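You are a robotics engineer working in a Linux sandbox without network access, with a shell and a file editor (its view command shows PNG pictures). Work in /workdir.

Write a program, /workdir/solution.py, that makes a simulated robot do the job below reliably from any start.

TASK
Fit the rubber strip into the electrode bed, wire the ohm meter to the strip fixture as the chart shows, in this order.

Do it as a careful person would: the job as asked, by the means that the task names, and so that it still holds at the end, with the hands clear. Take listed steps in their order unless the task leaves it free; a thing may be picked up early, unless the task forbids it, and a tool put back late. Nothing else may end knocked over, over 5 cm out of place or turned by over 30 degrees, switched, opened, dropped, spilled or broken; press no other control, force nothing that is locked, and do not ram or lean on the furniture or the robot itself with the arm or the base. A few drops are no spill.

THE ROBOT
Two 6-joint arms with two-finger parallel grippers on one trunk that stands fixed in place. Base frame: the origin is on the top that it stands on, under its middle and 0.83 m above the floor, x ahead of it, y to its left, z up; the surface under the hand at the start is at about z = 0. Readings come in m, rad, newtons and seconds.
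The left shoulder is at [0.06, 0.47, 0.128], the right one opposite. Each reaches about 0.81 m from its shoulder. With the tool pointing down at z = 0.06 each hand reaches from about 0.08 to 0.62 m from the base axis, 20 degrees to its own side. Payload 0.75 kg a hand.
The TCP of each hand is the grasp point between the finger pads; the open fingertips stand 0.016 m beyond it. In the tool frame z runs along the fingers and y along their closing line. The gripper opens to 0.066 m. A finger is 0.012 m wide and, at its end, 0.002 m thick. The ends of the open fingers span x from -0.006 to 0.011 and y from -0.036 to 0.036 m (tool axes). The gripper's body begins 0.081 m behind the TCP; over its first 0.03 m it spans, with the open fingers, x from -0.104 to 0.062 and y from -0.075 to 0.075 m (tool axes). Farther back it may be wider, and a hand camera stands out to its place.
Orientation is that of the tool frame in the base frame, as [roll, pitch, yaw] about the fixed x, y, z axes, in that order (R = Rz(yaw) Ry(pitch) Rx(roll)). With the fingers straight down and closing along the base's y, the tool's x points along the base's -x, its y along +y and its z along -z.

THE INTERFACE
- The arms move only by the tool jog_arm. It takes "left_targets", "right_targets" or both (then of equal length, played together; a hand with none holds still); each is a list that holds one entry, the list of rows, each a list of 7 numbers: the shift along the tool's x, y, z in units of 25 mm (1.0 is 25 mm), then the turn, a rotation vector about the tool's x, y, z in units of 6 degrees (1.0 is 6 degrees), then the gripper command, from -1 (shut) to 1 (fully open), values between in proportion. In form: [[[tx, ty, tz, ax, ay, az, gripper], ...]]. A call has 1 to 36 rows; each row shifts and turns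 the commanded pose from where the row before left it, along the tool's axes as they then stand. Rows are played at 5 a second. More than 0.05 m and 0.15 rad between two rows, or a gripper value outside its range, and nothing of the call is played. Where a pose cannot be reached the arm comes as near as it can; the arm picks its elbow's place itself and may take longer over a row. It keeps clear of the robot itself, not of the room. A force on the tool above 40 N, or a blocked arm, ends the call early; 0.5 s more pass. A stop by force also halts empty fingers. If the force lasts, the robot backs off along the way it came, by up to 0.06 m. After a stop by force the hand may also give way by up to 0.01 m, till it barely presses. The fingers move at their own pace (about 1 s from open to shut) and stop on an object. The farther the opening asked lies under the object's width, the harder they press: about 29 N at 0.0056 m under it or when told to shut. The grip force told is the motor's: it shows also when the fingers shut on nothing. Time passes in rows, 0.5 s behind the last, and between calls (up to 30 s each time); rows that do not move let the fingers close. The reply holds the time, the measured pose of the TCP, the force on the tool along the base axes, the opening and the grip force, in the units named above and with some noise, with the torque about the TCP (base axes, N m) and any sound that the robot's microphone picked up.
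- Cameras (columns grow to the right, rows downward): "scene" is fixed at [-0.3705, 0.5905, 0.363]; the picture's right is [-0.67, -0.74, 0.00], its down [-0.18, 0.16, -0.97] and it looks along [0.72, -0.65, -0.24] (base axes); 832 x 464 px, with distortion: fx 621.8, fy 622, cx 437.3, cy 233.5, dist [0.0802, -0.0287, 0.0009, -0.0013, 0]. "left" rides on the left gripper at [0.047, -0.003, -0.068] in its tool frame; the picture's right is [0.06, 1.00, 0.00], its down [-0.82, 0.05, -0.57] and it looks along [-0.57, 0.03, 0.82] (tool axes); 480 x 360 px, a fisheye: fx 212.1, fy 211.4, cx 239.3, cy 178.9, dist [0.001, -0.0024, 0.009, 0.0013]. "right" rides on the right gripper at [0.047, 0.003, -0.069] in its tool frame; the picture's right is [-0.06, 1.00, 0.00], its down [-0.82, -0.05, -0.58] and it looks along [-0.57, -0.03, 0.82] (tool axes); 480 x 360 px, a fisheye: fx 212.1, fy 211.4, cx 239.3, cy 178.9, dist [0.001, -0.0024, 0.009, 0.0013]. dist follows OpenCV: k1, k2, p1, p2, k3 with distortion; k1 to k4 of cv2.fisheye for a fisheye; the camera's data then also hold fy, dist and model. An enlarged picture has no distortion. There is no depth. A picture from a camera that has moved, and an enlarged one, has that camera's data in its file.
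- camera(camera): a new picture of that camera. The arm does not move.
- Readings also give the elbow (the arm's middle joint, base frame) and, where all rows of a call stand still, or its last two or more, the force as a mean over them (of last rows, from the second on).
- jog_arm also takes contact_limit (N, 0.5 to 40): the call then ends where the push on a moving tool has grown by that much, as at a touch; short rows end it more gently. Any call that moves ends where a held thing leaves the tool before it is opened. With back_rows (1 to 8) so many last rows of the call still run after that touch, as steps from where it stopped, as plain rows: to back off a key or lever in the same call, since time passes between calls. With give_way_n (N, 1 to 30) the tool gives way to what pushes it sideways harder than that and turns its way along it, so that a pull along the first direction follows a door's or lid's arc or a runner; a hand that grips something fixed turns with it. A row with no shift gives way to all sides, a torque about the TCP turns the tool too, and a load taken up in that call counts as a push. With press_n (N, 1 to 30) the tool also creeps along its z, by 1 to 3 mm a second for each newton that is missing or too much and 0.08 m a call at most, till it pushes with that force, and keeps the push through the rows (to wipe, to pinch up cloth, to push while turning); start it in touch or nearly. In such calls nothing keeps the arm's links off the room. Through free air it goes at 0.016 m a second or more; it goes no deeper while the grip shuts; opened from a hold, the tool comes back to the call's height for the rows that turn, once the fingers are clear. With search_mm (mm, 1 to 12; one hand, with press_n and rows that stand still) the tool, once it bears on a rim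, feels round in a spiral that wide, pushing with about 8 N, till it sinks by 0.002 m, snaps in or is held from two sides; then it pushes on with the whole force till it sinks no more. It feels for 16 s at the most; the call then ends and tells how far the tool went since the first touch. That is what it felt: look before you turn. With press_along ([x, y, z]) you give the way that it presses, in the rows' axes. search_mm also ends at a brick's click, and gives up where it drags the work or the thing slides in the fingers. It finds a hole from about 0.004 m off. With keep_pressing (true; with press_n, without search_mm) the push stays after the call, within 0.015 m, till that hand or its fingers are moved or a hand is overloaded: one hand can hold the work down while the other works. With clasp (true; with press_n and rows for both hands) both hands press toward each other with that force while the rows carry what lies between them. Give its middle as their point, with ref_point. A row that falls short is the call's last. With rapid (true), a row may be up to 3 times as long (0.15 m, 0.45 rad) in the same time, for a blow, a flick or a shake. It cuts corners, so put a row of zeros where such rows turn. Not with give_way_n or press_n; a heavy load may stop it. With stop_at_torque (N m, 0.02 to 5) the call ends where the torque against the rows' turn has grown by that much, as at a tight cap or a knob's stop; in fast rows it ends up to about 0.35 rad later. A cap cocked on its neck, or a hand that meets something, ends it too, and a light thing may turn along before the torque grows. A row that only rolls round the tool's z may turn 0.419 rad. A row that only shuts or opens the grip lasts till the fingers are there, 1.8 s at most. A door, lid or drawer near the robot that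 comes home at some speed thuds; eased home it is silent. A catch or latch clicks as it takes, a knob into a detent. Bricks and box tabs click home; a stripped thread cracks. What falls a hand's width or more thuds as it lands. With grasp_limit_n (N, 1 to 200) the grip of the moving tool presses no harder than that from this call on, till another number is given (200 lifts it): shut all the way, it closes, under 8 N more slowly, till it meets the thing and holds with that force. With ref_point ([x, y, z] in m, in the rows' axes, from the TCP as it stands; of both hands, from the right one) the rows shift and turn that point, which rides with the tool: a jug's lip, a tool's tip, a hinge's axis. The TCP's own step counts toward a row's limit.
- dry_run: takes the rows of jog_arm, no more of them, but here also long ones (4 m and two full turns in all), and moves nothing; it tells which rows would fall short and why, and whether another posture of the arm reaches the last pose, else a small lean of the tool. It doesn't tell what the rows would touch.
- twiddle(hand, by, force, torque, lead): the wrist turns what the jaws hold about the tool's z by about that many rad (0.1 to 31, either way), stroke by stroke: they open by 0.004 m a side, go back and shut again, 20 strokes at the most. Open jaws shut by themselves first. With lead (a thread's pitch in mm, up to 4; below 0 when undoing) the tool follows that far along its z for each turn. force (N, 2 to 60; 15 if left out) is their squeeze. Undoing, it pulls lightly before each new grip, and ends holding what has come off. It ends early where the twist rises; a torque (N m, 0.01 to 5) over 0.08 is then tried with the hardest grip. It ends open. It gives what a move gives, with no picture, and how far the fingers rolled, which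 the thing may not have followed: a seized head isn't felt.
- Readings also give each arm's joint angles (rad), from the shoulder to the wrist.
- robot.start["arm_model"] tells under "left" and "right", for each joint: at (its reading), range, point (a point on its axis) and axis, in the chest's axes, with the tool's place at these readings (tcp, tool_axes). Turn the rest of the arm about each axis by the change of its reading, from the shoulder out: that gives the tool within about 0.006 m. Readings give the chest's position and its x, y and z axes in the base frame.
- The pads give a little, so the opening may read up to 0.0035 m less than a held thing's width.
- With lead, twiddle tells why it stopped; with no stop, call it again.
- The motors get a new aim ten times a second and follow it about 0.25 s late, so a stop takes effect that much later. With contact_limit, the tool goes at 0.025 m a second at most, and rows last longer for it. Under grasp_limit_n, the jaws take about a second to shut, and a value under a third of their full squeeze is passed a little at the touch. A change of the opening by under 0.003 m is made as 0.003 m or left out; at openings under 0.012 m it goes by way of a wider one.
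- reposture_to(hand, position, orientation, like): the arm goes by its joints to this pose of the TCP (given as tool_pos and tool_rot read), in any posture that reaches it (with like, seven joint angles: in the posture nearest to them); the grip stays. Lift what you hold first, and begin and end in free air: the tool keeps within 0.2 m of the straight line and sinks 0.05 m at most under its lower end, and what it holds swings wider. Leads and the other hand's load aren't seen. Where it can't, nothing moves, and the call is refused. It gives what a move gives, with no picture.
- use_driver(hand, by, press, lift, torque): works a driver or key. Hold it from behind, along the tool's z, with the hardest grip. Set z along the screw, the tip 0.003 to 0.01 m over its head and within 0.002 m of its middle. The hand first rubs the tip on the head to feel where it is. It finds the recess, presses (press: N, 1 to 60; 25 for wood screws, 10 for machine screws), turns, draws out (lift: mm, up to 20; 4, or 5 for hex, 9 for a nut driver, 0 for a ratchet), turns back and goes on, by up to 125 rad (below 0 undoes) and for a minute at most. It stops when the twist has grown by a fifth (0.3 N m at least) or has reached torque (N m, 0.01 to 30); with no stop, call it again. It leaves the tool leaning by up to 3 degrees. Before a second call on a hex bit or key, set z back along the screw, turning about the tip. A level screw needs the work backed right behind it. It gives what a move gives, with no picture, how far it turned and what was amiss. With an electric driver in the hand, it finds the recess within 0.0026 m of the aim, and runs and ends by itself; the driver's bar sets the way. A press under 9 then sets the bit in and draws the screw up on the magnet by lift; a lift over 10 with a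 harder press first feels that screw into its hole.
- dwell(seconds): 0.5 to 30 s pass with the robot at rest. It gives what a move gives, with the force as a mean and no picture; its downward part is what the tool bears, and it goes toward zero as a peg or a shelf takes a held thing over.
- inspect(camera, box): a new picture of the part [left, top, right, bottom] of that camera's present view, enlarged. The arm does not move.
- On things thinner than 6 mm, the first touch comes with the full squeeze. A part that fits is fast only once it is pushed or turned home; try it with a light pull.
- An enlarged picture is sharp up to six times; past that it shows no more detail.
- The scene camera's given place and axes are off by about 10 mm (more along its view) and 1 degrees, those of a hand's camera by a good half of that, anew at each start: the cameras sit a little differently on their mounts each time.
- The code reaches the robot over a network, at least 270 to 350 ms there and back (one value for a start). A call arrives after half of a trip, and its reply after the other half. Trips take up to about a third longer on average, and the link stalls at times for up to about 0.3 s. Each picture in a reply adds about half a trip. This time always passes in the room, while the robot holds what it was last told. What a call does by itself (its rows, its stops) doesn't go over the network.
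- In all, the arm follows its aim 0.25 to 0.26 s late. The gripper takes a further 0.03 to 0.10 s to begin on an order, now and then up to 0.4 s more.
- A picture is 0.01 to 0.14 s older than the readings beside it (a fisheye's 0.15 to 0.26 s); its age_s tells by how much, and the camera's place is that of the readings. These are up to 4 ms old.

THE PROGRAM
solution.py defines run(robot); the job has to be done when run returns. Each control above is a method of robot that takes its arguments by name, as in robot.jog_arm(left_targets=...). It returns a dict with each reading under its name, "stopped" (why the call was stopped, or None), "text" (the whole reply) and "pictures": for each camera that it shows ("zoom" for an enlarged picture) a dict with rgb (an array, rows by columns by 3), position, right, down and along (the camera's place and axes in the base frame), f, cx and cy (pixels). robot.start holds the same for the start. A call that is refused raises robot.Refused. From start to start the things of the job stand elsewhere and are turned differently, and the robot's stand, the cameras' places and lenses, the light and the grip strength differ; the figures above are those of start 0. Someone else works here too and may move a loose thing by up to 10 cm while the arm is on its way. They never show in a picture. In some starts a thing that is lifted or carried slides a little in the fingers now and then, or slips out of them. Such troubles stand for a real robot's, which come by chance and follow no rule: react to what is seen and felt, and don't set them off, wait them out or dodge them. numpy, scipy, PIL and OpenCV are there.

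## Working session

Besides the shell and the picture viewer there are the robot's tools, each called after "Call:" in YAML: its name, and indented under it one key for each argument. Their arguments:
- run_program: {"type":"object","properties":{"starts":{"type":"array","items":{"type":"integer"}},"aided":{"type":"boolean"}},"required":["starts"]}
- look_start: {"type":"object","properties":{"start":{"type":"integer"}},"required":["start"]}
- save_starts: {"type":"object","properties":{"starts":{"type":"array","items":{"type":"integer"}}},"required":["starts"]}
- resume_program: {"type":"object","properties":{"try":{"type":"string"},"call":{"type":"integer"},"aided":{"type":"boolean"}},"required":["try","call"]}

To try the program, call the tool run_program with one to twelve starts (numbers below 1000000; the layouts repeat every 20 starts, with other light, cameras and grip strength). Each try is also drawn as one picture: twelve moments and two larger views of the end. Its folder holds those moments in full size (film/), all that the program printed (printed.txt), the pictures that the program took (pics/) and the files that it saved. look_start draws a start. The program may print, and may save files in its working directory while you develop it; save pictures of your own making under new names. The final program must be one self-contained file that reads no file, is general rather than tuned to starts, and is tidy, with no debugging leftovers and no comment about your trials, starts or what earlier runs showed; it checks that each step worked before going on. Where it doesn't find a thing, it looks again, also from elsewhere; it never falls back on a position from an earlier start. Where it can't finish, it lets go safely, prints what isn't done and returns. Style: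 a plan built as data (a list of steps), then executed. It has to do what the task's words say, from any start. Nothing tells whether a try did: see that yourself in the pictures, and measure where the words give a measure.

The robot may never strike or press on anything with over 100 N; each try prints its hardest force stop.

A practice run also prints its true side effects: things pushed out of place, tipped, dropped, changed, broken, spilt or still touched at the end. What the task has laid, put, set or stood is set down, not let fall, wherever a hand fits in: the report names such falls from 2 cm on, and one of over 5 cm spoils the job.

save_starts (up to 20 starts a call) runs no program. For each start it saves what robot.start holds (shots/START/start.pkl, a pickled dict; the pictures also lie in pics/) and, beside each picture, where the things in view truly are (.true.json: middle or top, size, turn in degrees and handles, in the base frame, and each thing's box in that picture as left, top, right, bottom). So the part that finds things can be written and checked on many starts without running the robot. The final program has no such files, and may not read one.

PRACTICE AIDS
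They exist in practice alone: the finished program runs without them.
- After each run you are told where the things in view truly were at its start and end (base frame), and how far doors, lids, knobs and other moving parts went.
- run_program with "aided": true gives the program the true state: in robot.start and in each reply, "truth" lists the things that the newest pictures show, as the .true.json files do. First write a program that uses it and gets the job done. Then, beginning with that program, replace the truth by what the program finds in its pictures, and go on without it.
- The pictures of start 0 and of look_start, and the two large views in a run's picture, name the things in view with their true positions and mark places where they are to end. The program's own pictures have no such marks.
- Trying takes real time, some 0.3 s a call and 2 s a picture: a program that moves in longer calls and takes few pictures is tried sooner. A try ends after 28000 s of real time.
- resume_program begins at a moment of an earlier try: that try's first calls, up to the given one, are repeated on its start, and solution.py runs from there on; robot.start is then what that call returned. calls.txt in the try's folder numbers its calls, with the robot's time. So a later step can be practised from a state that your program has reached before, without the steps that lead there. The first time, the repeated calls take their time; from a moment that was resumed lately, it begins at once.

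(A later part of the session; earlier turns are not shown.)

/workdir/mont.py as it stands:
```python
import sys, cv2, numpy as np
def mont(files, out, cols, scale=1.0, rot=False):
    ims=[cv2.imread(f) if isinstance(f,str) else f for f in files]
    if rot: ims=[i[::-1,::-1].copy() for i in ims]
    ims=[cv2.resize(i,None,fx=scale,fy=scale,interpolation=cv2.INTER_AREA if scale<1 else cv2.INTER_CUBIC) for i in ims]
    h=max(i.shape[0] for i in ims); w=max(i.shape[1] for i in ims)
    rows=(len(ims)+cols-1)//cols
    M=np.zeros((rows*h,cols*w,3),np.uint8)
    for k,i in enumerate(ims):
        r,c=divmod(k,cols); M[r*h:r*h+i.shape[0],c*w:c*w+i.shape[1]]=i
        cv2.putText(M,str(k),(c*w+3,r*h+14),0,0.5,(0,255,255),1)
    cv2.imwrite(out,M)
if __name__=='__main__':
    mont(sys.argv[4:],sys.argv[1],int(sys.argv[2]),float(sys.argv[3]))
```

View /workdir/v/a.png

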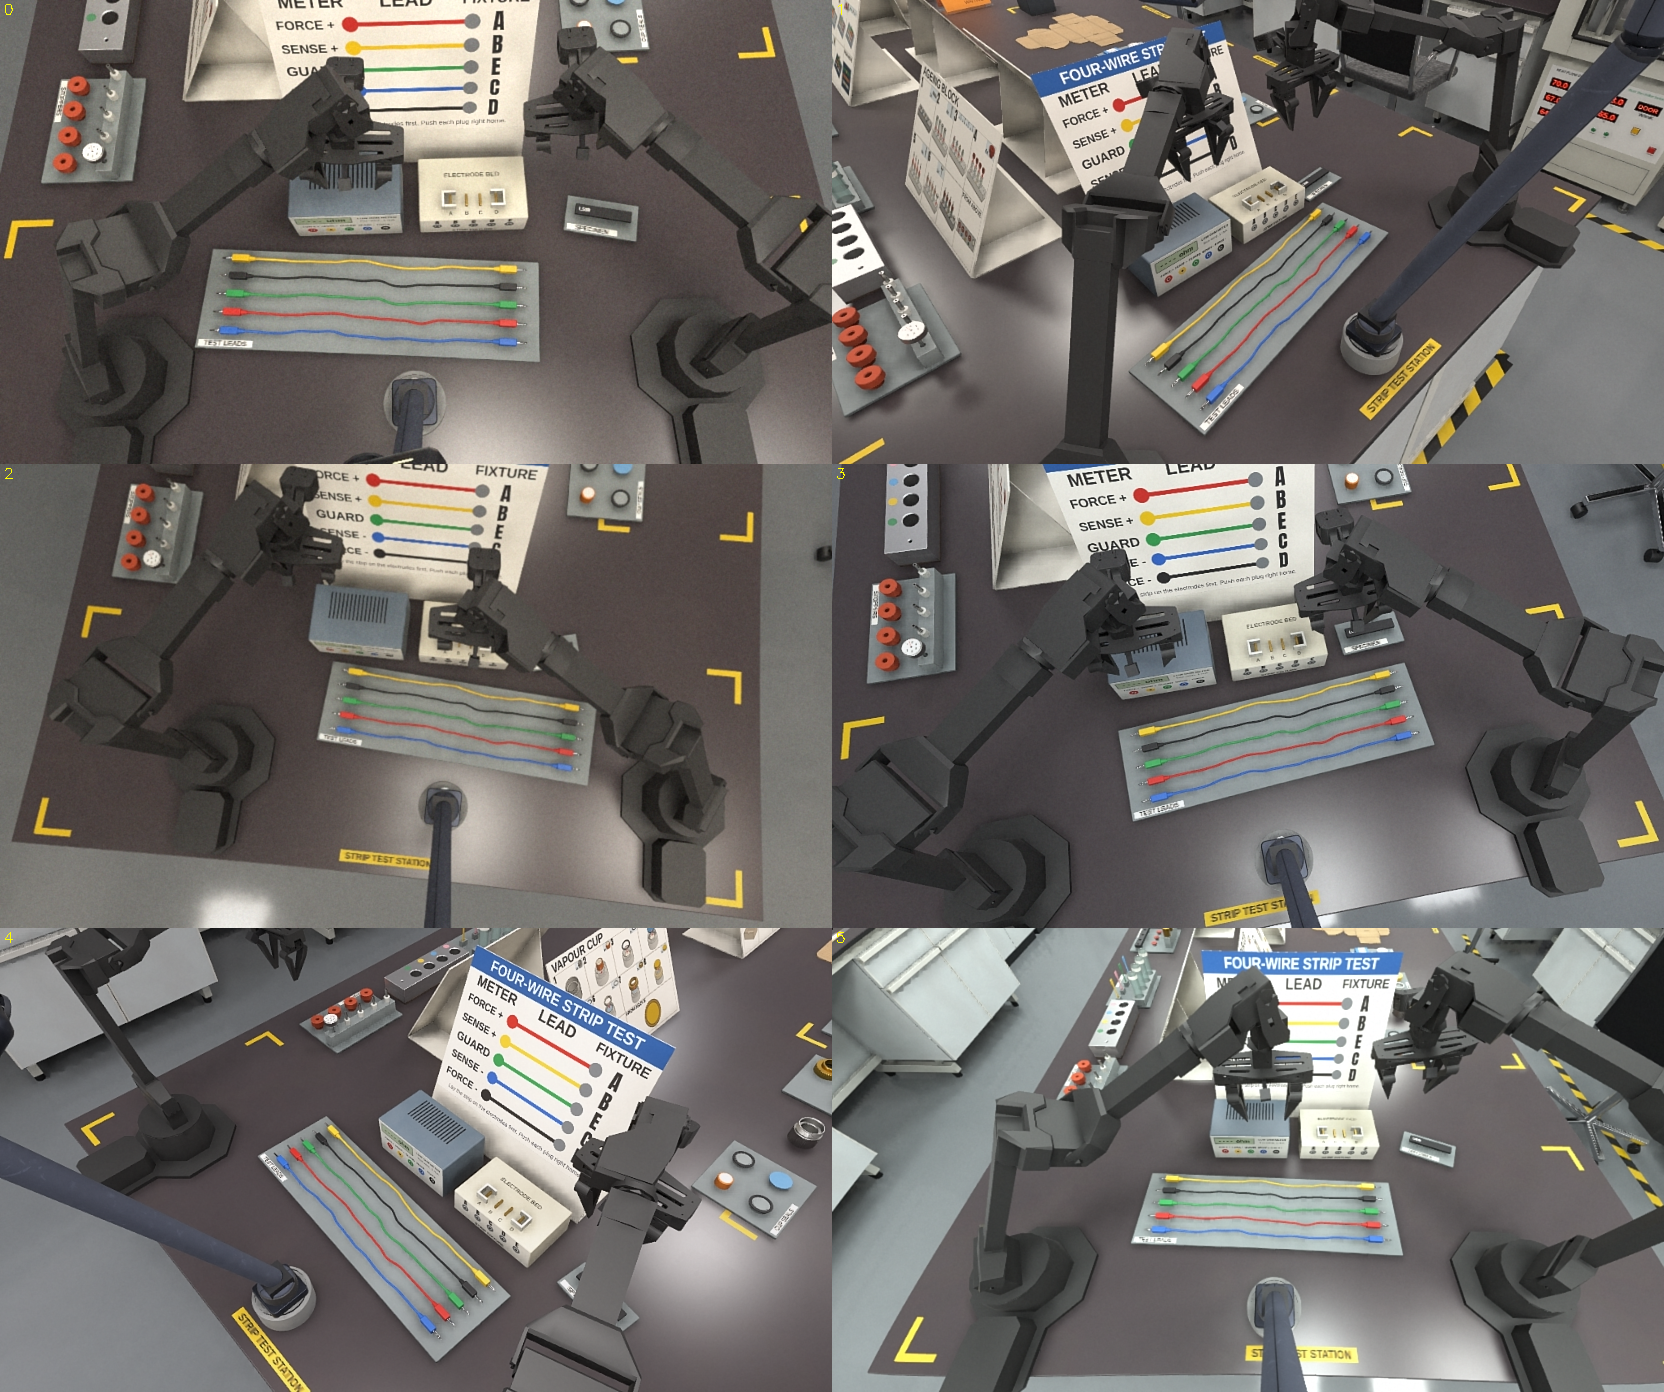

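View /workdir/v/b.png

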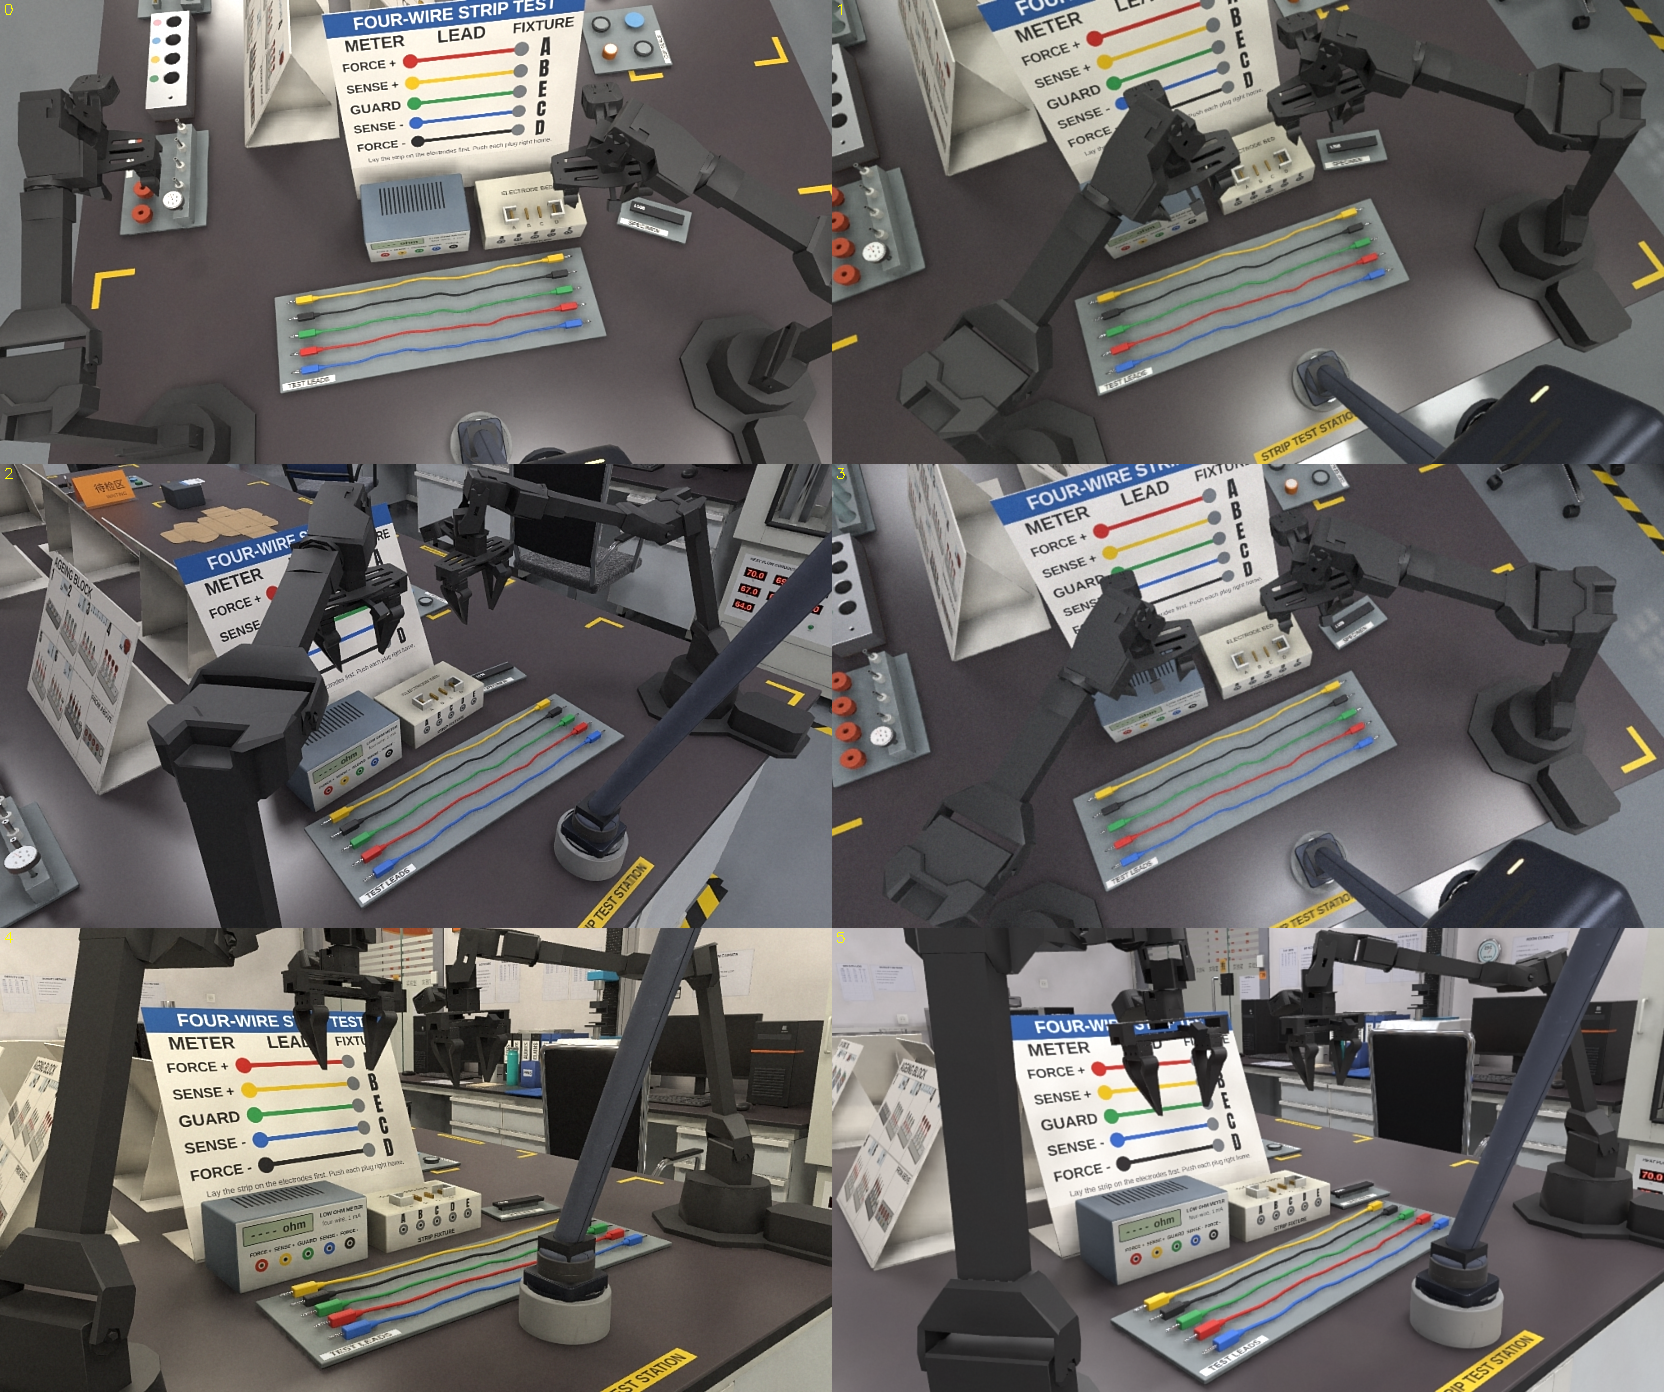

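View /workdir/v/c.png

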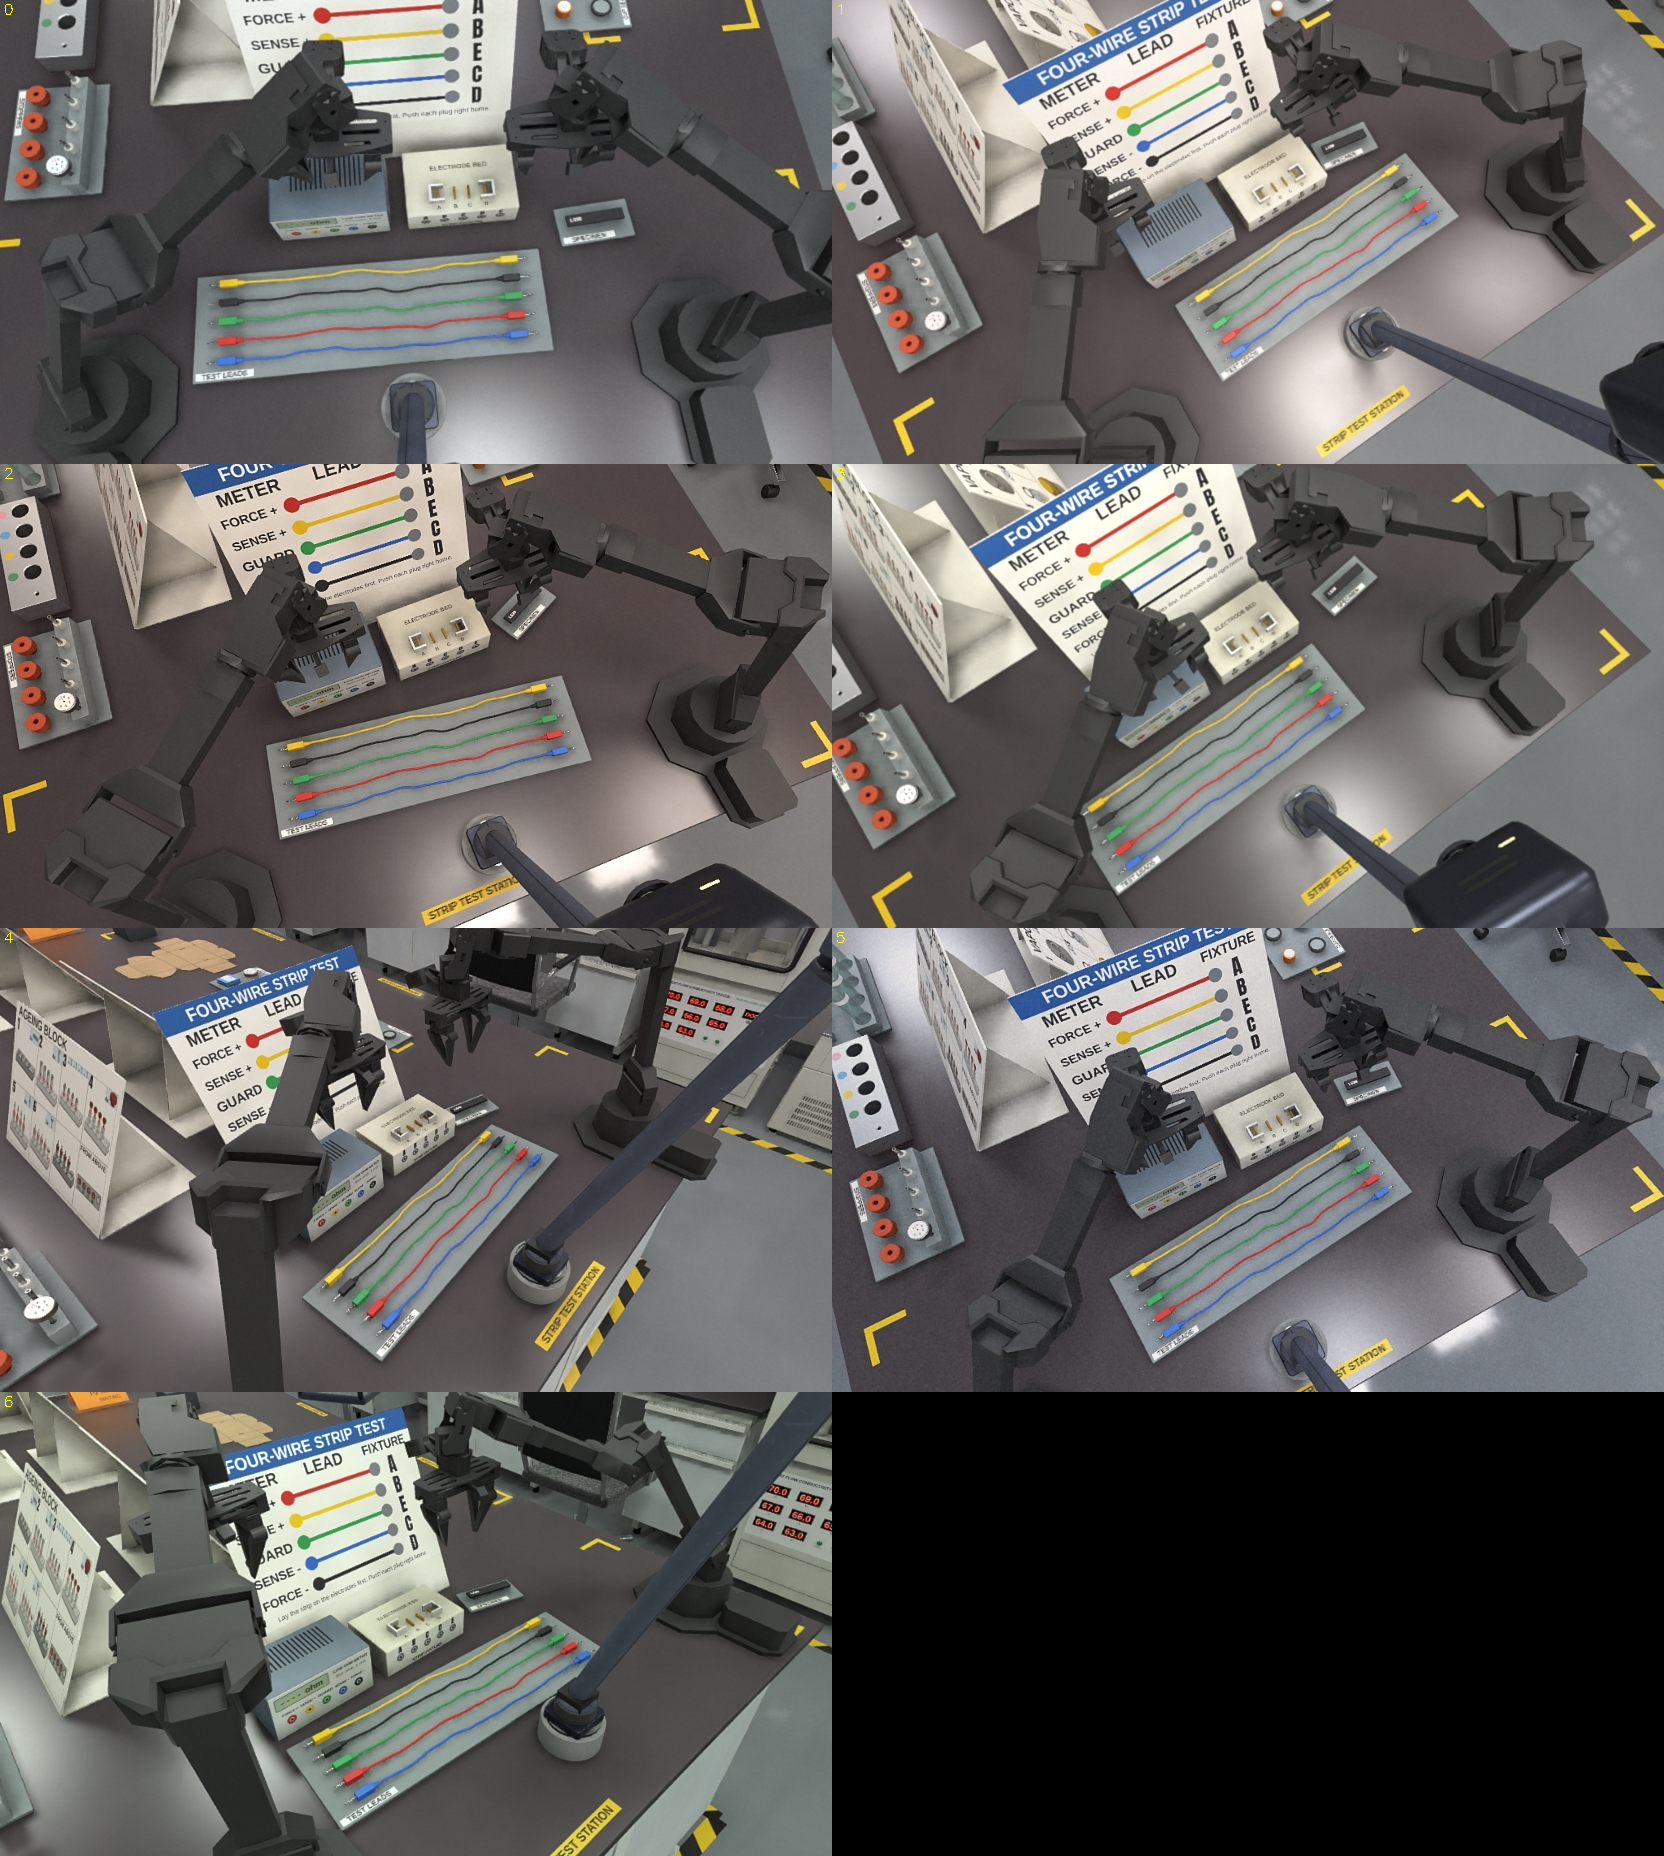

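```bash
cd /workdir; python3 -c "
import json,pickle,numpy as np
names=set()
for s in range(20):
    T={}
    for c in ['scene','left','right']:
        for t in json.load(open(f'shots/{s}/pics/000_{c}.true.json'))['things']:
            k=(t['name'],tuple(t.get('centre',t.get('top'))))
            T[k]=t; names.add(t['name'])
    st=pickle.load(open(f'shots/{s}/start.pkl','rb'))
    o=f'{s:2d} '
    for k,t in T.items():
        if k[0] in('rubber strip','electrode bed'): o+=f'{k[0][:5]} {k[1]} {t[\"yaw\"]} '
    print(o)
    print('     ',[(k[1],t['yaw']) for k,t in T.items() if k[0] in('yellow plug','blue plug')])
    print('      L',st['left_tool_pos'],st['left_tool_rot'],'R',st['right_tool_pos'],st['right_tool_rot'],'chest',st['chest position'], 'scene',st['pictures']['scene']['position'], st['pictures']['scene']['f'],st['pictures']['left']['f'],st['pictures']['right']['f'], st['pictures']['left']['rgb'].shape, st['arm_model']['left']['point'][1])
print(names)
"
```

```text
 0 rubbe (0.389, -0.297, 0.019) -96.0 elect (0.387, -0.06, 0.067) -90.0 
      [((0.165, 0.304, 0.014), -5.0), ((0.127, -0.172, 0.014), -5.0), ((0.292, 0.294, 0.014), -5.0)]
      L [0.318, 0.1534, 0.2521] [3.133, -0.007, 3.138] R [0.3349, -0.1112, 0.2509] [-3.128, -0.008, -3.138] chest [-0.0001, 0.0002, 0.1279] scene [-0.3705  0.5905  0.363 ] 621.8 212.1 212.1 (360, 480, 3) [0.06, 0.47, 0.0]
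 1 rubbe (0.322, -0.347, 0.019) -102.0 elect (0.337, -0.11, 0.067) -90.0 
      [((0.133, 0.315, 0.014), -5.0), ((0.095, -0.162, 0.014), -5.0), ((0.261, 0.304, 0.014), -5.0)]
      L [0.28, 0.068, 0.28] [3.13, -0.009, 3.135] R [0.3353, -0.2477, 0.2529] [-3.136, -0.012, -3.133] chest [0.0, -0.0001, 0.1281] scene [-0.0918 -0.0402  1.0413] 621.8 212.1 212.1 (360, 480, 3) [0.06, 0.47, 0.0]
 2 rubbe (0.401, -0.288, 0.019) -85.0 elect (0.387, -0.11, 0.067) -90.0 
      [((0.11, 0.257, 0.014), 8.0), ((0.18, -0.215, 0.014), 8.0), ((0.236, 0.276, 0.014), 8.0)]
      L [0.3454, 0.0716, 0.2508] [3.128, -0.009, 3.136] R [0.3203, -0.1482, 0.2748] [-3.129, -0.01, -3.136] chest [-0.0002, 0.0002, 0.128] scene [-0.2456  0.464   0.721 ] 485.6 212.1 212.1 (360, 480, 3) [0.06, 0.47, 0.0]
 3 rubbe (0.354, -0.198, 0.019) -76.0 elect (0.338, -0.012, 0.067) -90.0 
      [((0.135, 0.229, 0.014), -4.0), ((0.105, -0.248, 0.014), -4.0), ((0.263, 0.22, 0.014), -4.0)]
      L [0.3781, 0.2698, 0.252] [3.133, -0.011, 3.14] R [0.2878, -0.0235, 0.2503] [-3.127, -0.007, -3.138] chest [0.0002, -0.0, 0.1279] scene [0.0618 0.0175 1.0267] 481.1 212.1 212.1 (360, 480, 3) [0.06, 0.47, 0.0]
 4 rubbe (0.41, -0.258, 0.019) -86.0 elect (0.387, -0.06, 0.067) -90.0 
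      [((0.148, 0.206, 0.014), 4.0), ((0.179, -0.271, 0.014), 4.0), ((0.276, 0.214, 0.014), 4.0)]
      L [0.312, 0.1653, 0.2523] [3.131, -0.009, 3.136] R [0.3208, -0.1464, 0.2517] [-3.129, -0.011, -3.136] chest [-0.0, 0.0, 0.1278] scene [-0.0262  0.0348  0.9811] 518.5 212.1 212.1 (360, 480, 3) [0.06, 0.47, 0.0]
 5 rubbe (0.396, -0.38, 0.019) -99.0 elect (0.387, -0.16, 0.067) -90.0 
      [((0.172, 0.266, 0.014), -3.0), ((0.146, -0.211, 0.014), -3.0), ((0.3, 0.259, 0.014), -3.0)]
      L [0.3964, 0.4706, 0.2747] [-3.138, -0.014, -3.141] R [0.3577, -0.364, 0.2797] [-3.135, -0.01, -3.14] chest [-0.0002, 0.0, 0.128] scene [-0.1008 -0.4907  0.942 ] 557.6 212.1 212.1 (360, 480, 3) [0.06, 0.47, 0.0]
 6 rubbe (0.39, -0.401, 0.019) -113.0 elect (0.387, -0.16, 0.067) -90.0 
      [((0.153, 0.255, 0.014), -2.0), ((0.137, -0.222, 0.014), -2.0), ((0.281, 0.251, 0.014), -2.0)]
      L [0.2875, 0.0183, 0.253] [3.135, -0.004, 3.135] R [0.3408, -0.2402, 0.2523] [-3.133, -0.014, -3.138] chest [-0.0002, 0.0002, 0.128] scene [-0.0817  0.0014  0.6426] 301.3 212.1 212.1 (360, 480, 3) [0.06, 0.47, 0.0]
 7 rubbe (0.376, -0.401, 0.019) -117.0 elect (0.386, -0.157, 0.067) -89.0 
      [((0.162, 0.277, 0.014), 3.0), ((0.183, -0.201, 0.014), 2.0), ((0.29, 0.282, 0.014), 3.0)]
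      L [0.3971, 0.4712, 0.2867] [3.14, -0.014, -3.141] R [0.2862, -0.2062, 0.2935] [-3.135, -0.01, -3.136] chest [0.0001, -0.0003, 0.1278] scene [-0.1126  0.0782  1.1029] 621.8 212.1 212.1 (360, 480, 3) [0.06, 0.47, 0.0]
 8 rubbe (0.384, -0.254, 0.019) -103.0 elect (0.387, -0.06, 0.067) -90.0 
      [((0.157, 0.299, 0.014), -4.0), ((0.127, -0.178, 0.014), -4.0), ((0.285, 0.291, 0.014), -4.0)]
      L [0.2717, 0.0976, 0.2895] [3.127, -0.007, 3.136] R [0.3283, -0.1285, 0.2517] [-3.131, -0.009, -3.136] chest [-0.0002, 0.0001, 0.1279] scene [-0.0391  0.1254  0.9934] 546.6 212.1 212.1 (360, 480, 3) [0.06, 0.47, 0.0]
 9 rubbe (0.407, -0.245, 0.019) -102.0 elect (0.387, -0.06, 0.067) -90.0 
      [((0.184, 0.251, 0.014), -6.0), ((0.133, -0.224, 0.014), -6.0), ((0.311, 0.238, 0.014), -6.0)]
      L [0.3074, 0.1746, 0.293] [3.129, -0.009, 3.138] R [0.3375, -0.1027, 0.2505] [-3.129, -0.011, -3.139] chest [-0.0, -0.0, 0.1281] scene [-0.2157  0.5138  0.6733] 537.3 212.1 212.1 (360, 480, 3) [0.06, 0.47, 0.0]
10 rubbe (0.409, -0.277, 0.019) -80.0 elect (0.387, -0.06, 0.067) -90.0 
      [((0.138, 0.297, 0.014), 3.0), ((0.159, -0.18, 0.014), 3.0), ((0.265, 0.303, 0.014), 3.0)]
      L [0.3231, 0.1425, 0.2513] [3.128, -0.009, 3.136] R [0.3304, -0.1219, 0.2508] [-3.129, -0.01, -3.137] chest [-0.0, -0.0001, 0.128] scene [-0.06    0.1366  1.0058] 552.3 212.1 212.1 (360, 480, 3) [0.06, 0.47, 0.0]
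11 rubbe (0.329, -0.271, 0.019) -100.0 elect (0.337, -0.06, 0.067) -90.0 
      [((0.111, 0.208, 0.014), -2.0), ((0.09, -0.27, 0.014), -3.0), ((0.239, 0.202, 0.014), -2.0)]
      L [0.2712, 0.0978, 0.2893] [3.128, -0.007, 3.137] R [0.3218, -0.1457, 0.2521] [-3.131, -0.008, -3.138] chest [0.0, -0.0, 0.1279] scene [-0.4112  0.5176  0.3276] 621.8 212.1 212.1 (360, 480, 3) [0.06, 0.47, 0.0]
12 rubbe (0.392, -0.256, 0.019) -92.0 elect (0.387, -0.06, 0.067) -90.0 
      [((0.129, 0.238, 0.014), 6.0), ((0.178, -0.237, 0.014), 6.0), ((0.256, 0.251, 0.014), 6.0)]
      L [0.3071, 0.1737, 0.2522] [3.133, -0.009, 3.136] R [0.3317, -0.119, 0.2513] [-3.131, -0.009, -3.138] chest [-0.0003, -0.0002, 0.1279] scene [-0.3481  0.5549  0.3703] 591.3 212.1 212.1 (360, 480, 3) [0.06, 0.47, 0.0]
13 rubbe (0.286, -0.339, 0.019) -86.0 elect (0.337, -0.11, 0.067) -90.0 
      [((0.103, 0.295, 0.014), -1.0), ((0.098, -0.183, 0.014), -1.0), ((0.231, 0.294, 0.014), -1.0)]
      L [0.2818, 0.0631, 0.2919] [3.127, -0.007, 3.137] R [0.277, -0.2197, 0.2944] [-3.129, -0.009, -3.14] chest [-0.0, 0.0, 0.128] scene [-0.0686 -0.0344  1.0214] 621.8 212.1 212.1 (360, 480, 3) [0.06, 0.47, 0.0]
14 rubbe (0.359, -0.191, 0.019) -98.0 elect (0.337, -0.01, 0.067) -90.0 
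      [((0.109, 0.234, 0.014), 2.0), ((0.123, -0.244, 0.014), 2.0), ((0.237, 0.238, 0.014), 2.0)]
      L [0.3369, 0.2926, 0.2522] [3.133, -0.012, 3.138] R [0.3427, -0.0833, 0.2505] [-3.127, -0.011, -3.136] chest [0.0, 0.0001, 0.1279] scene [0.0258 0.2054 0.9862] 504.8 212.1 212.1 (360, 480, 3) [0.06, 0.47, 0.0]
15 rubbe (0.408, -0.249, 0.019) -63.0 elect (0.385, -0.056, 0.067) -89.0 
      [((0.166, 0.284, 0.014), -7.0), ((0.105, -0.19, 0.014), -7.0), ((0.293, 0.267, 0.014), -7.0)]
      L [0.3175, 0.1535, 0.2519] [3.131, -0.01, 3.138] R [0.3234, -0.1402, 0.2519] [-3.13, -0.011, -3.137] chest [0.0002, -0.0001, 0.1281] scene [-0.0385  0.1079  1.0074] 548.8 212.1 212.1 (360, 480, 3) [0.06, 0.47, 0.0]
16 rubbe (0.333, -0.347, 0.019) -83.0 elect (0.337, -0.11, 0.067) -90.0 
      [((0.119, 0.315, 0.014), 0.0), ((0.122, -0.163, 0.014), 0.0), ((0.247, 0.315, 0.014), 0.0)]
      L [0.2802, 0.0693, 0.2764] [3.128, -0.007, 3.137] R [0.299, -0.1876, 0.2962] [-3.133, -0.011, -3.136] chest [0.0, 0.0, 0.1281] scene [-4.0000e-04  9.3300e-02  1.0624e+00] 539.8 212.1 212.1 (360, 480, 3) [0.06, 0.47, 0.0]
17 rubbe (0.381, -0.306, 0.019) -106.0 elect (0.387, -0.116, 0.067) -94.0 
      [((0.13, 0.228, 0.014), 3.0), ((0.155, -0.249, 0.014), 3.0), ((0.258, 0.235, 0.014), 3.0)]
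      L [0.3372, 0.1018, 0.2502] [3.126, -0.011, 3.136] R [0.3142, -0.1608, 0.2519] [-3.129, -0.009, -3.138] chest [-0.0001, -0.0, 0.128] scene [-0.1627  0.491   0.7114] 484.5 212.1 212.1 (360, 480, 3) [0.06, 0.47, 0.0]
18 rubbe (0.404, -0.395, 0.019) -97.0 elect (0.387, -0.16, 0.067) -90.0 
      [((0.132, 0.187, 0.014), 5.0), ((0.174, -0.289, 0.014), 5.0), ((0.26, 0.198, 0.014), 5.0)]
      L [0.348, 0.0567, 0.2507] [3.128, -0.009, 3.135] R [0.3293, -0.2569, 0.2525] [-3.133, -0.009, -3.138] chest [0.0001, 0.0, 0.128] scene [-0.0261  0.0483  1.0143] 537.3 212.1 212.1 (360, 480, 3) [0.06, 0.47, 0.0]
19 rubbe (0.357, -0.181, 0.019) -105.0 elect (0.337, 0.04, 0.067) -90.0 
      [((0.126, 0.315, 0.014), -4.0), ((0.092, -0.162, 0.014), -4.0), ((0.254, 0.306, 0.014), -4.0)]
      L [0.3294, 0.3581, 0.3032] [3.137, -0.01, 3.14] R [0.288, -0.0243, 0.2509] [-3.128, -0.009, -3.138] chest [0.0001, 0.0001, 0.1281] scene [-0.3022  0.5403  0.6929] 554.0 212.1 212.1 (360, 480, 3) [0.06, 0.47, 0.0]
{'red plug', 'blue lead', 'green plug', 'rubber strip', 'green lead', 'electrode bed', 'black plug', 'blue plug', 'red lead', 'black lead', 'yellow lead', 'yellow plug'}
```

Call:
look_start:
  start: 1

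```text
clock: 0.0
left_tool_pos: [0.28, 0.068, 0.28]
left_tool_rot: [3.13, -0.009, 3.135]
left_contact_force: [0.5, -0.2, -0.2]
left_wrist_torque: [0.01, -0.01, 0.0]
left_opening: 0.0661
left_grasp_force: 0.1
left_joint angles: [1.07, 0.435, 0.0, 0.778, 0.003, 1.944, 1.063]
left_elbow: [0.147, 0.3119, 0.3748]
right_tool_pos: [0.3353, -0.2477, 0.2529]
right_tool_rot: [-3.136, -0.012, -3.133]
right_contact_force: [0.6, -1.0, 0.0]
right_wrist_torque: [-0.03, 0.02, -0.02]
right_opening: 0.0661
right_grasp_force: 0.0
right_joint angles: [0.677, -0.007, 0.0, 1.497, 0.003, 1.665, 0.668]
right_elbow: [0.1048, -0.4342, 0.428]
chest position: [0.0, -0.0001, 0.1281]
chest axes: [[1.0, 0.0, 0.0], [0.0, 1.0, 0.0], [0.0, 0.0, 1.0]]
pictures: runs/002_start1/pics/000_scene.png, runs/002_start1/pics/000_right.png, runs/002_start1/pics/000_left.png
```

View /workdir/runs/002_start1/pics/000_scene.png

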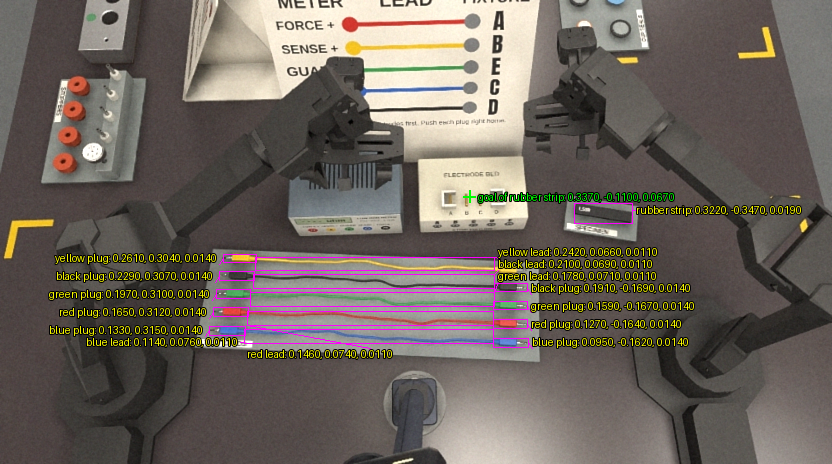

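```bash
cd /workdir; python3 -c "
from mont import mont
mont([f'shots/{s}/pics/000_{c}.png' for s in range(0,6) for c in ('left','right')],'v/a.png',4,0.85,rot=True)
"
```

```text
(no output)
```

View /workdir/v/a.png

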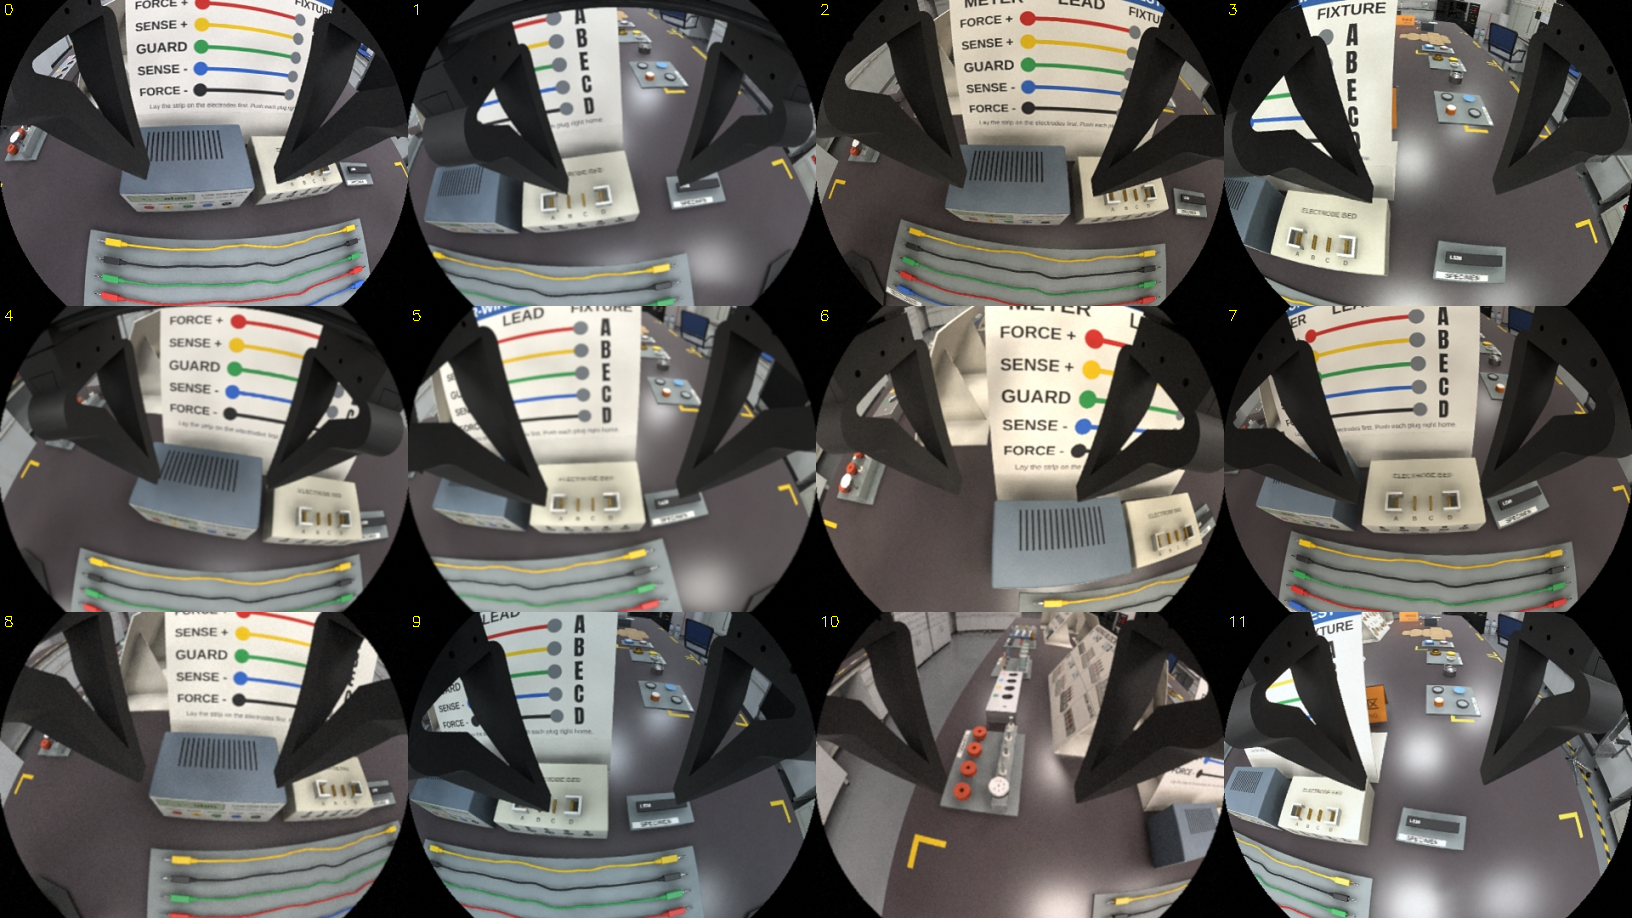

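```bash
cd /workdir; cat > solution.py <<'E'
import numpy as np, pickle, os, time
from scipy.spatial.transform import Rotation as Rot

def rot_of(rpy): return Rot.from_euler('xyz', rpy).as_matrix()
def down(yaw=0., tilt=0.):
    return Rot.from_euler('z', yaw, degrees=True).as_matrix() @ Rot.from_euler('y', -tilt, degrees=True).as_matrix() @ np.diag([-1., 1, -1])

class Arm:
    def __init__(s, robot, side):
        s.robot, s.side = robot, side
        s.read(robot.start); s.cp, s.cR = s.p.copy(), s.R.copy(); s.g = 1.0
    def read(s, r):
        s.p = np.array(r[s.side+'_tool_pos']); s.R = rot_of(r[s.side+'_tool_rot']); s.last = r
    def rows(s, p, R, g, step=0.03, astep=0.12, hold=0):
        rv = Rot.from_matrix(s.cR.T @ R).as_rotvec()
        n = int(max(1, np.ceil(np.linalg.norm(p-s.cp)/step), np.ceil(np.linalg.norm(rv)/astep)))
        out = []; Rk = s.cR
        for k in range(n):
            out.append(list(Rk.T @ (p-s.cp)/n/0.025) + list(rv/n/np.radians(6)) + [g])
            Rk = Rk @ Rot.from_rotvec(rv/n).as_matrix()
        return out + [[0,0,0,0,0,0,g]]*hold
    def go(s, p, R=None, g=None, **k):
        p = np.array(p, float); R = s.cR if R is None else R; s.g = s.g if g is None else g
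        kw = {a:k.pop(a) for a in list(k) if a not in ('step','astep','hold')}
        rows = s.rows(p, R, s.g, **k)
        r = s.robot.jog_arm(**{s.side+'_targets': [[[float(x) for x in w] for w in rows]]}, **kw)
        s.read(r); s.cp, s.cR = p, R
        print(s.side, 'cmd', p.round(4), 'err mm', ((s.p-p)*1000).round(1), 'deg', np.degrees(Rot.from_matrix(s.R@R.T).as_rotvec()).round(2), r['stopped'], r[s.side+'_contact_force'], r['clock'], list(r['pictures']) if 'pictures' in r else None)
        return r

def run(robot):
    print(os.getcwd(), os.listdir('.'), os.path.exists('/workdir/mont.py'))
    log=[]
    L, R = Arm(robot,'left'), Arm(robot,'right')
    t=time.time()
    r = R.go([0.30,-0.06,0.15], down(0,15)); print(r['text']); print(r.keys())
    for k in range(3): R.go(R.cp)
    for k in range(6): R.go(R.cp+[0,0.001,0])
    for k in range(6): R.go(R.cp+[0,0,0.001])
    for k in range(6): R.go(R.cp+[0.001,0,0])
    print(time.time()-t)
    def shot(side, boxes=()):
        r = robot.camera(camera=side); log.append(r)
        for b in boxes:
            r = robot.inspect(camera=side, box=b); log.append(r)
        return r
    r=shot('right',[[160,120,320,240]]); print(r['text'], {k:v for k,v in r['pictures']['zoom'].items() if k!='rgb'}, r['pictures']['zoom']['rgb'].shape)
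    R.go([0.36,-0.06,0.14], down(0,0)); shot('right',[[120,60,360,240]])
    R.go([0.30,-0.06,0.14], down(0,0))
    R.go([0.30,-0.06,0.05], down(0,20)); shot('right',[[140,130,340,280],[200,180,280,240]])
    R.go([0.30,-0.06,0.15], down(0,0))
    R.go([0.37,-0.297,0.15], down(0,0))
    R.go([0.37,-0.297,0.07], down(0,0)); shot('right',[[100,40,380,250]])
    R.go([0.30,-0.297,0.2], down(0,0))
    L.go([0.28,0.13,0.15], down(0,0))
    L.go([0.28,0.13,0.06], down(0,20)); shot('left',[[120,100,360,280]])
    L.go([0.28,0.13,0.12], down(0,0))
    L.go([0.23,0.29,0.12], down(85,15)); shot('left')
    L.go([0.23,0.29,0.06], down(85,15)); shot('left',[[160,60,320,180]])
    L.go([0.23,0.29,0.06], g=-0.6,hold=5); shot('left')
    robot.camera(camera='scene')
    print(time.time()-t)
    pickle.dump(log, open('log.pkl','wb'))
E
```

```text
(no output)
```

Call:
run_program:
  starts: [0]
  aided: true

```text
start 0: the program ran to its end; ended at 56 s after 51 calls; force stops 0; side effects: none; picture: runs/003_start0/film.png
truly, at the start (base frame, m): rubber strip middle [0.389, -0.297, 0.019], turned -96.0 degrees; electrode bed top [0.387, -0.06, 0.067], turned -90.0 degrees; blue lead middle [0.146, 0.066, 0.011]; blue plug middle [0.165, 0.304, 0.014], turned -5.0 degrees; blue plug middle [0.127, -0.172, 0.014], turned -5.0 degrees; red lead middle [0.178, 0.064, 0.011]; red plug middle [0.197, 0.302, 0.014], turned -5.0 degrees; red plug middle [0.159, -0.175, 0.014], turned -5.0 degrees; green lead middle [0.21, 0.061, 0.011]; green plug middle [0.228, 0.299, 0.014], turned -5.0 degrees; green plug middle [0.191, -0.177, 0.014], turned -5.0 degrees; black lead middle [0.242, 0.059, 0.011]; black plug middle [0.26, 0.297, 0.014], turned -5.0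 degrees; black plug middle [0.223, -0.18, 0.014], turned -5.0 degrees; yellow lead middle [0.273, 0.056, 0.011]; yellow plug middle [0.292, 0.294, 0.014], turned -5.0 degrees
truly, at the end (base frame, m): rubber strip middle [0.389, -0.297, 0.019], turned -96.0 degrees; electrode bed top [0.387, -0.06, 0.067], turned -90.0 degrees; blue lead middle [0.146, 0.066, 0.011]; blue plug middle [0.165, 0.304, 0.014], turned -5.0 degrees; blue plug middle [0.127, -0.172, 0.014], turned -5.0 degrees; red lead middle [0.178, 0.064, 0.011]; red plug middle [0.197, 0.302, 0.014], turned -5.0 degrees; red plug middle [0.159, -0.175, 0.014], turned -5.0 degrees; green lead middle [0.21, 0.061, 0.011]; green plug middle [0.228, 0.299, 0.014], turned -5.0 degrees; green plug middle [0.191, -0.177, 0.014], turned -5.0 degrees; black lead middle [0.242, 0.059, 0.011]; black plug middle [0.26, 0.297, 0.014], turned -5.0 degrees; black plug middle [0.223, -0.18, 0.014], turned -5.0 degrees; yellow lead middle [0.273, 0.056, 0.011]; yellow plug middle [0.292, 0.294, 0.014], turned -5.0 degrees
t cmd [ 0.3   -0.054  0.156] err mm [ 0.5 -2.1 -0.4] deg [-0.2  -0.13 -0.14] None [-2.8, -5.6, -2.1] 17.1 []
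right cmd [ 0.301 -0.054  0.156] err mm [-0.4 -2.   0.1] deg [-0.2  -0.13 -0.14] None [-1.8, -5.8, -2.2] 18.1 []
right cmd [ 0.302 -0.054  0.156] err mm [-1.1 -1.1  1.2] deg [-0.02 -0.18  0.03] None [-3.5, -7.2, -2.0] 19.2 []
right cmd [ 0.303 -0.054  0.156] err mm [-1.4 -1.1  1.1] deg [-0.09 -0.18  0.18] None [-3.2, -6.0, -1.9] 20.2 []
right cmd [ 0.304 -0.054  0.156] err mm [-1.7 -0.9  1.2] deg [-0.09 -0.18  0.18] None [-2.9, -6.4, -1.9] 21.2 []
right cmd [ 0.305 -0.054  0.156] err mm [-1.8 -0.8  1.1] deg [-0.09 -0.3   0.18] None [-4.1, -6.7, -2.2] 22.3 []
right cmd [ 0.306 -0.054  0.156] err mm [-1.  -1.5  1.5] deg [-0.09 -0.3   0.18] None [-3.6, -5.6, -2.3] 23.4 []
28.557300329208374
2.77 times; it has an f, cx and cy of its own {'position': array([ 0.2419, -0.053 ,  0.2111]), 'right': array([0.0545, 0.9984, 0.0139]), 'down': array([ 0.636 , -0.0455,  0.7704]), 'along': array([ 0.7698, -0.0331, -0.6374]), 'f': 588.1, 'cx': 237.5, 'cy': 236.3, 'age_s': 0.198} (480, 480, 3)
right cmd [ 0.36 -0.06  0.14] err mm [ 0.4 -1.7  1.8] deg [ 0.09 -0.52 -0.32] None [-6.0, -6.4, -3.1] 25.7 []
right cmd [ 0.3  -0.06  0.14] err mm [ 0.1  2.2 -6.5] deg [-0.61  0.29  0.21] None [3.7, 7.2, 0.8] 28.0 []
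right cmd [ 0.3  -0.06  0.05] err mm [1.  2.4 6.4] deg [ 0.35  0.   -0.08] None [0.8, 2.0, 2.0] 29.6 []
right cmd [ 0.3  -0.06  0.15] err mm [-0.2 -1.  -0.5] deg [-0.21 -0.4   0.09] None [-3.2, -6.5, -1.2] 32.8 []
right cmd [ 0.37  -0.297  0.15 ] err mm [ 2.5  1.5 -1.8] deg [-0.03  0.52  0.03] None [4.5, 1.8, 1.2] 35.4 []
right cmd [ 0.37  -0.297  0.07 ] err mm [3.3 1.7 6.2] deg [ 0.61 -0.52  0.04] None [1.5, 0.5, 2.3] 36.8 []
right cmd [ 0.3   -0.297  0.2  ] err mm [ 0.4 -1.  -6.9] deg [0.02 0.69 0.09] None [-0.1, -0.1, -2.3] 39.7 []
left cmd [0.28 0.13 0.15] err mm [0.1 0.1 3.9] deg [-0.09 -0.23 -0.09] None [0.9, -2.4, 2.1] 41.3 []
left cmd [0.28 0.13 0.06] err mm [ 0.4 -1.5  6.6] deg [-0.57  0.    0.28] None [-0.3, -0.5, 1.9] 42.9 []
left cmd [0.28 0.13 0.12] err mm [-1.6  1.4 -2.5] deg [ 0.49 -0.29 -0.32] None [-1.4, 2.1, -2.2] 45.4 []
left cmd [0.23 0.29 0.12] err mm [ 0.1 -3.5  0.1] deg [-0.11 -0.08 -0.25] None [3.0, -4.0, 0.6] 48.9 []
left cmd [0.23 0.29 0.06] err mm [-0.2 -1.8  4. ] deg [-0.3  -0.28 -0.08] None [0.3, -2.1, 2.5] 50.8 []
left cmd [0.23 0.29 0.06] err mm [-0.1 -0.7  2.6] deg [-0.3  -0.28  0.04] None [-0.4, -0.9, 2.3] 54.4 []
87.27377605438232
```

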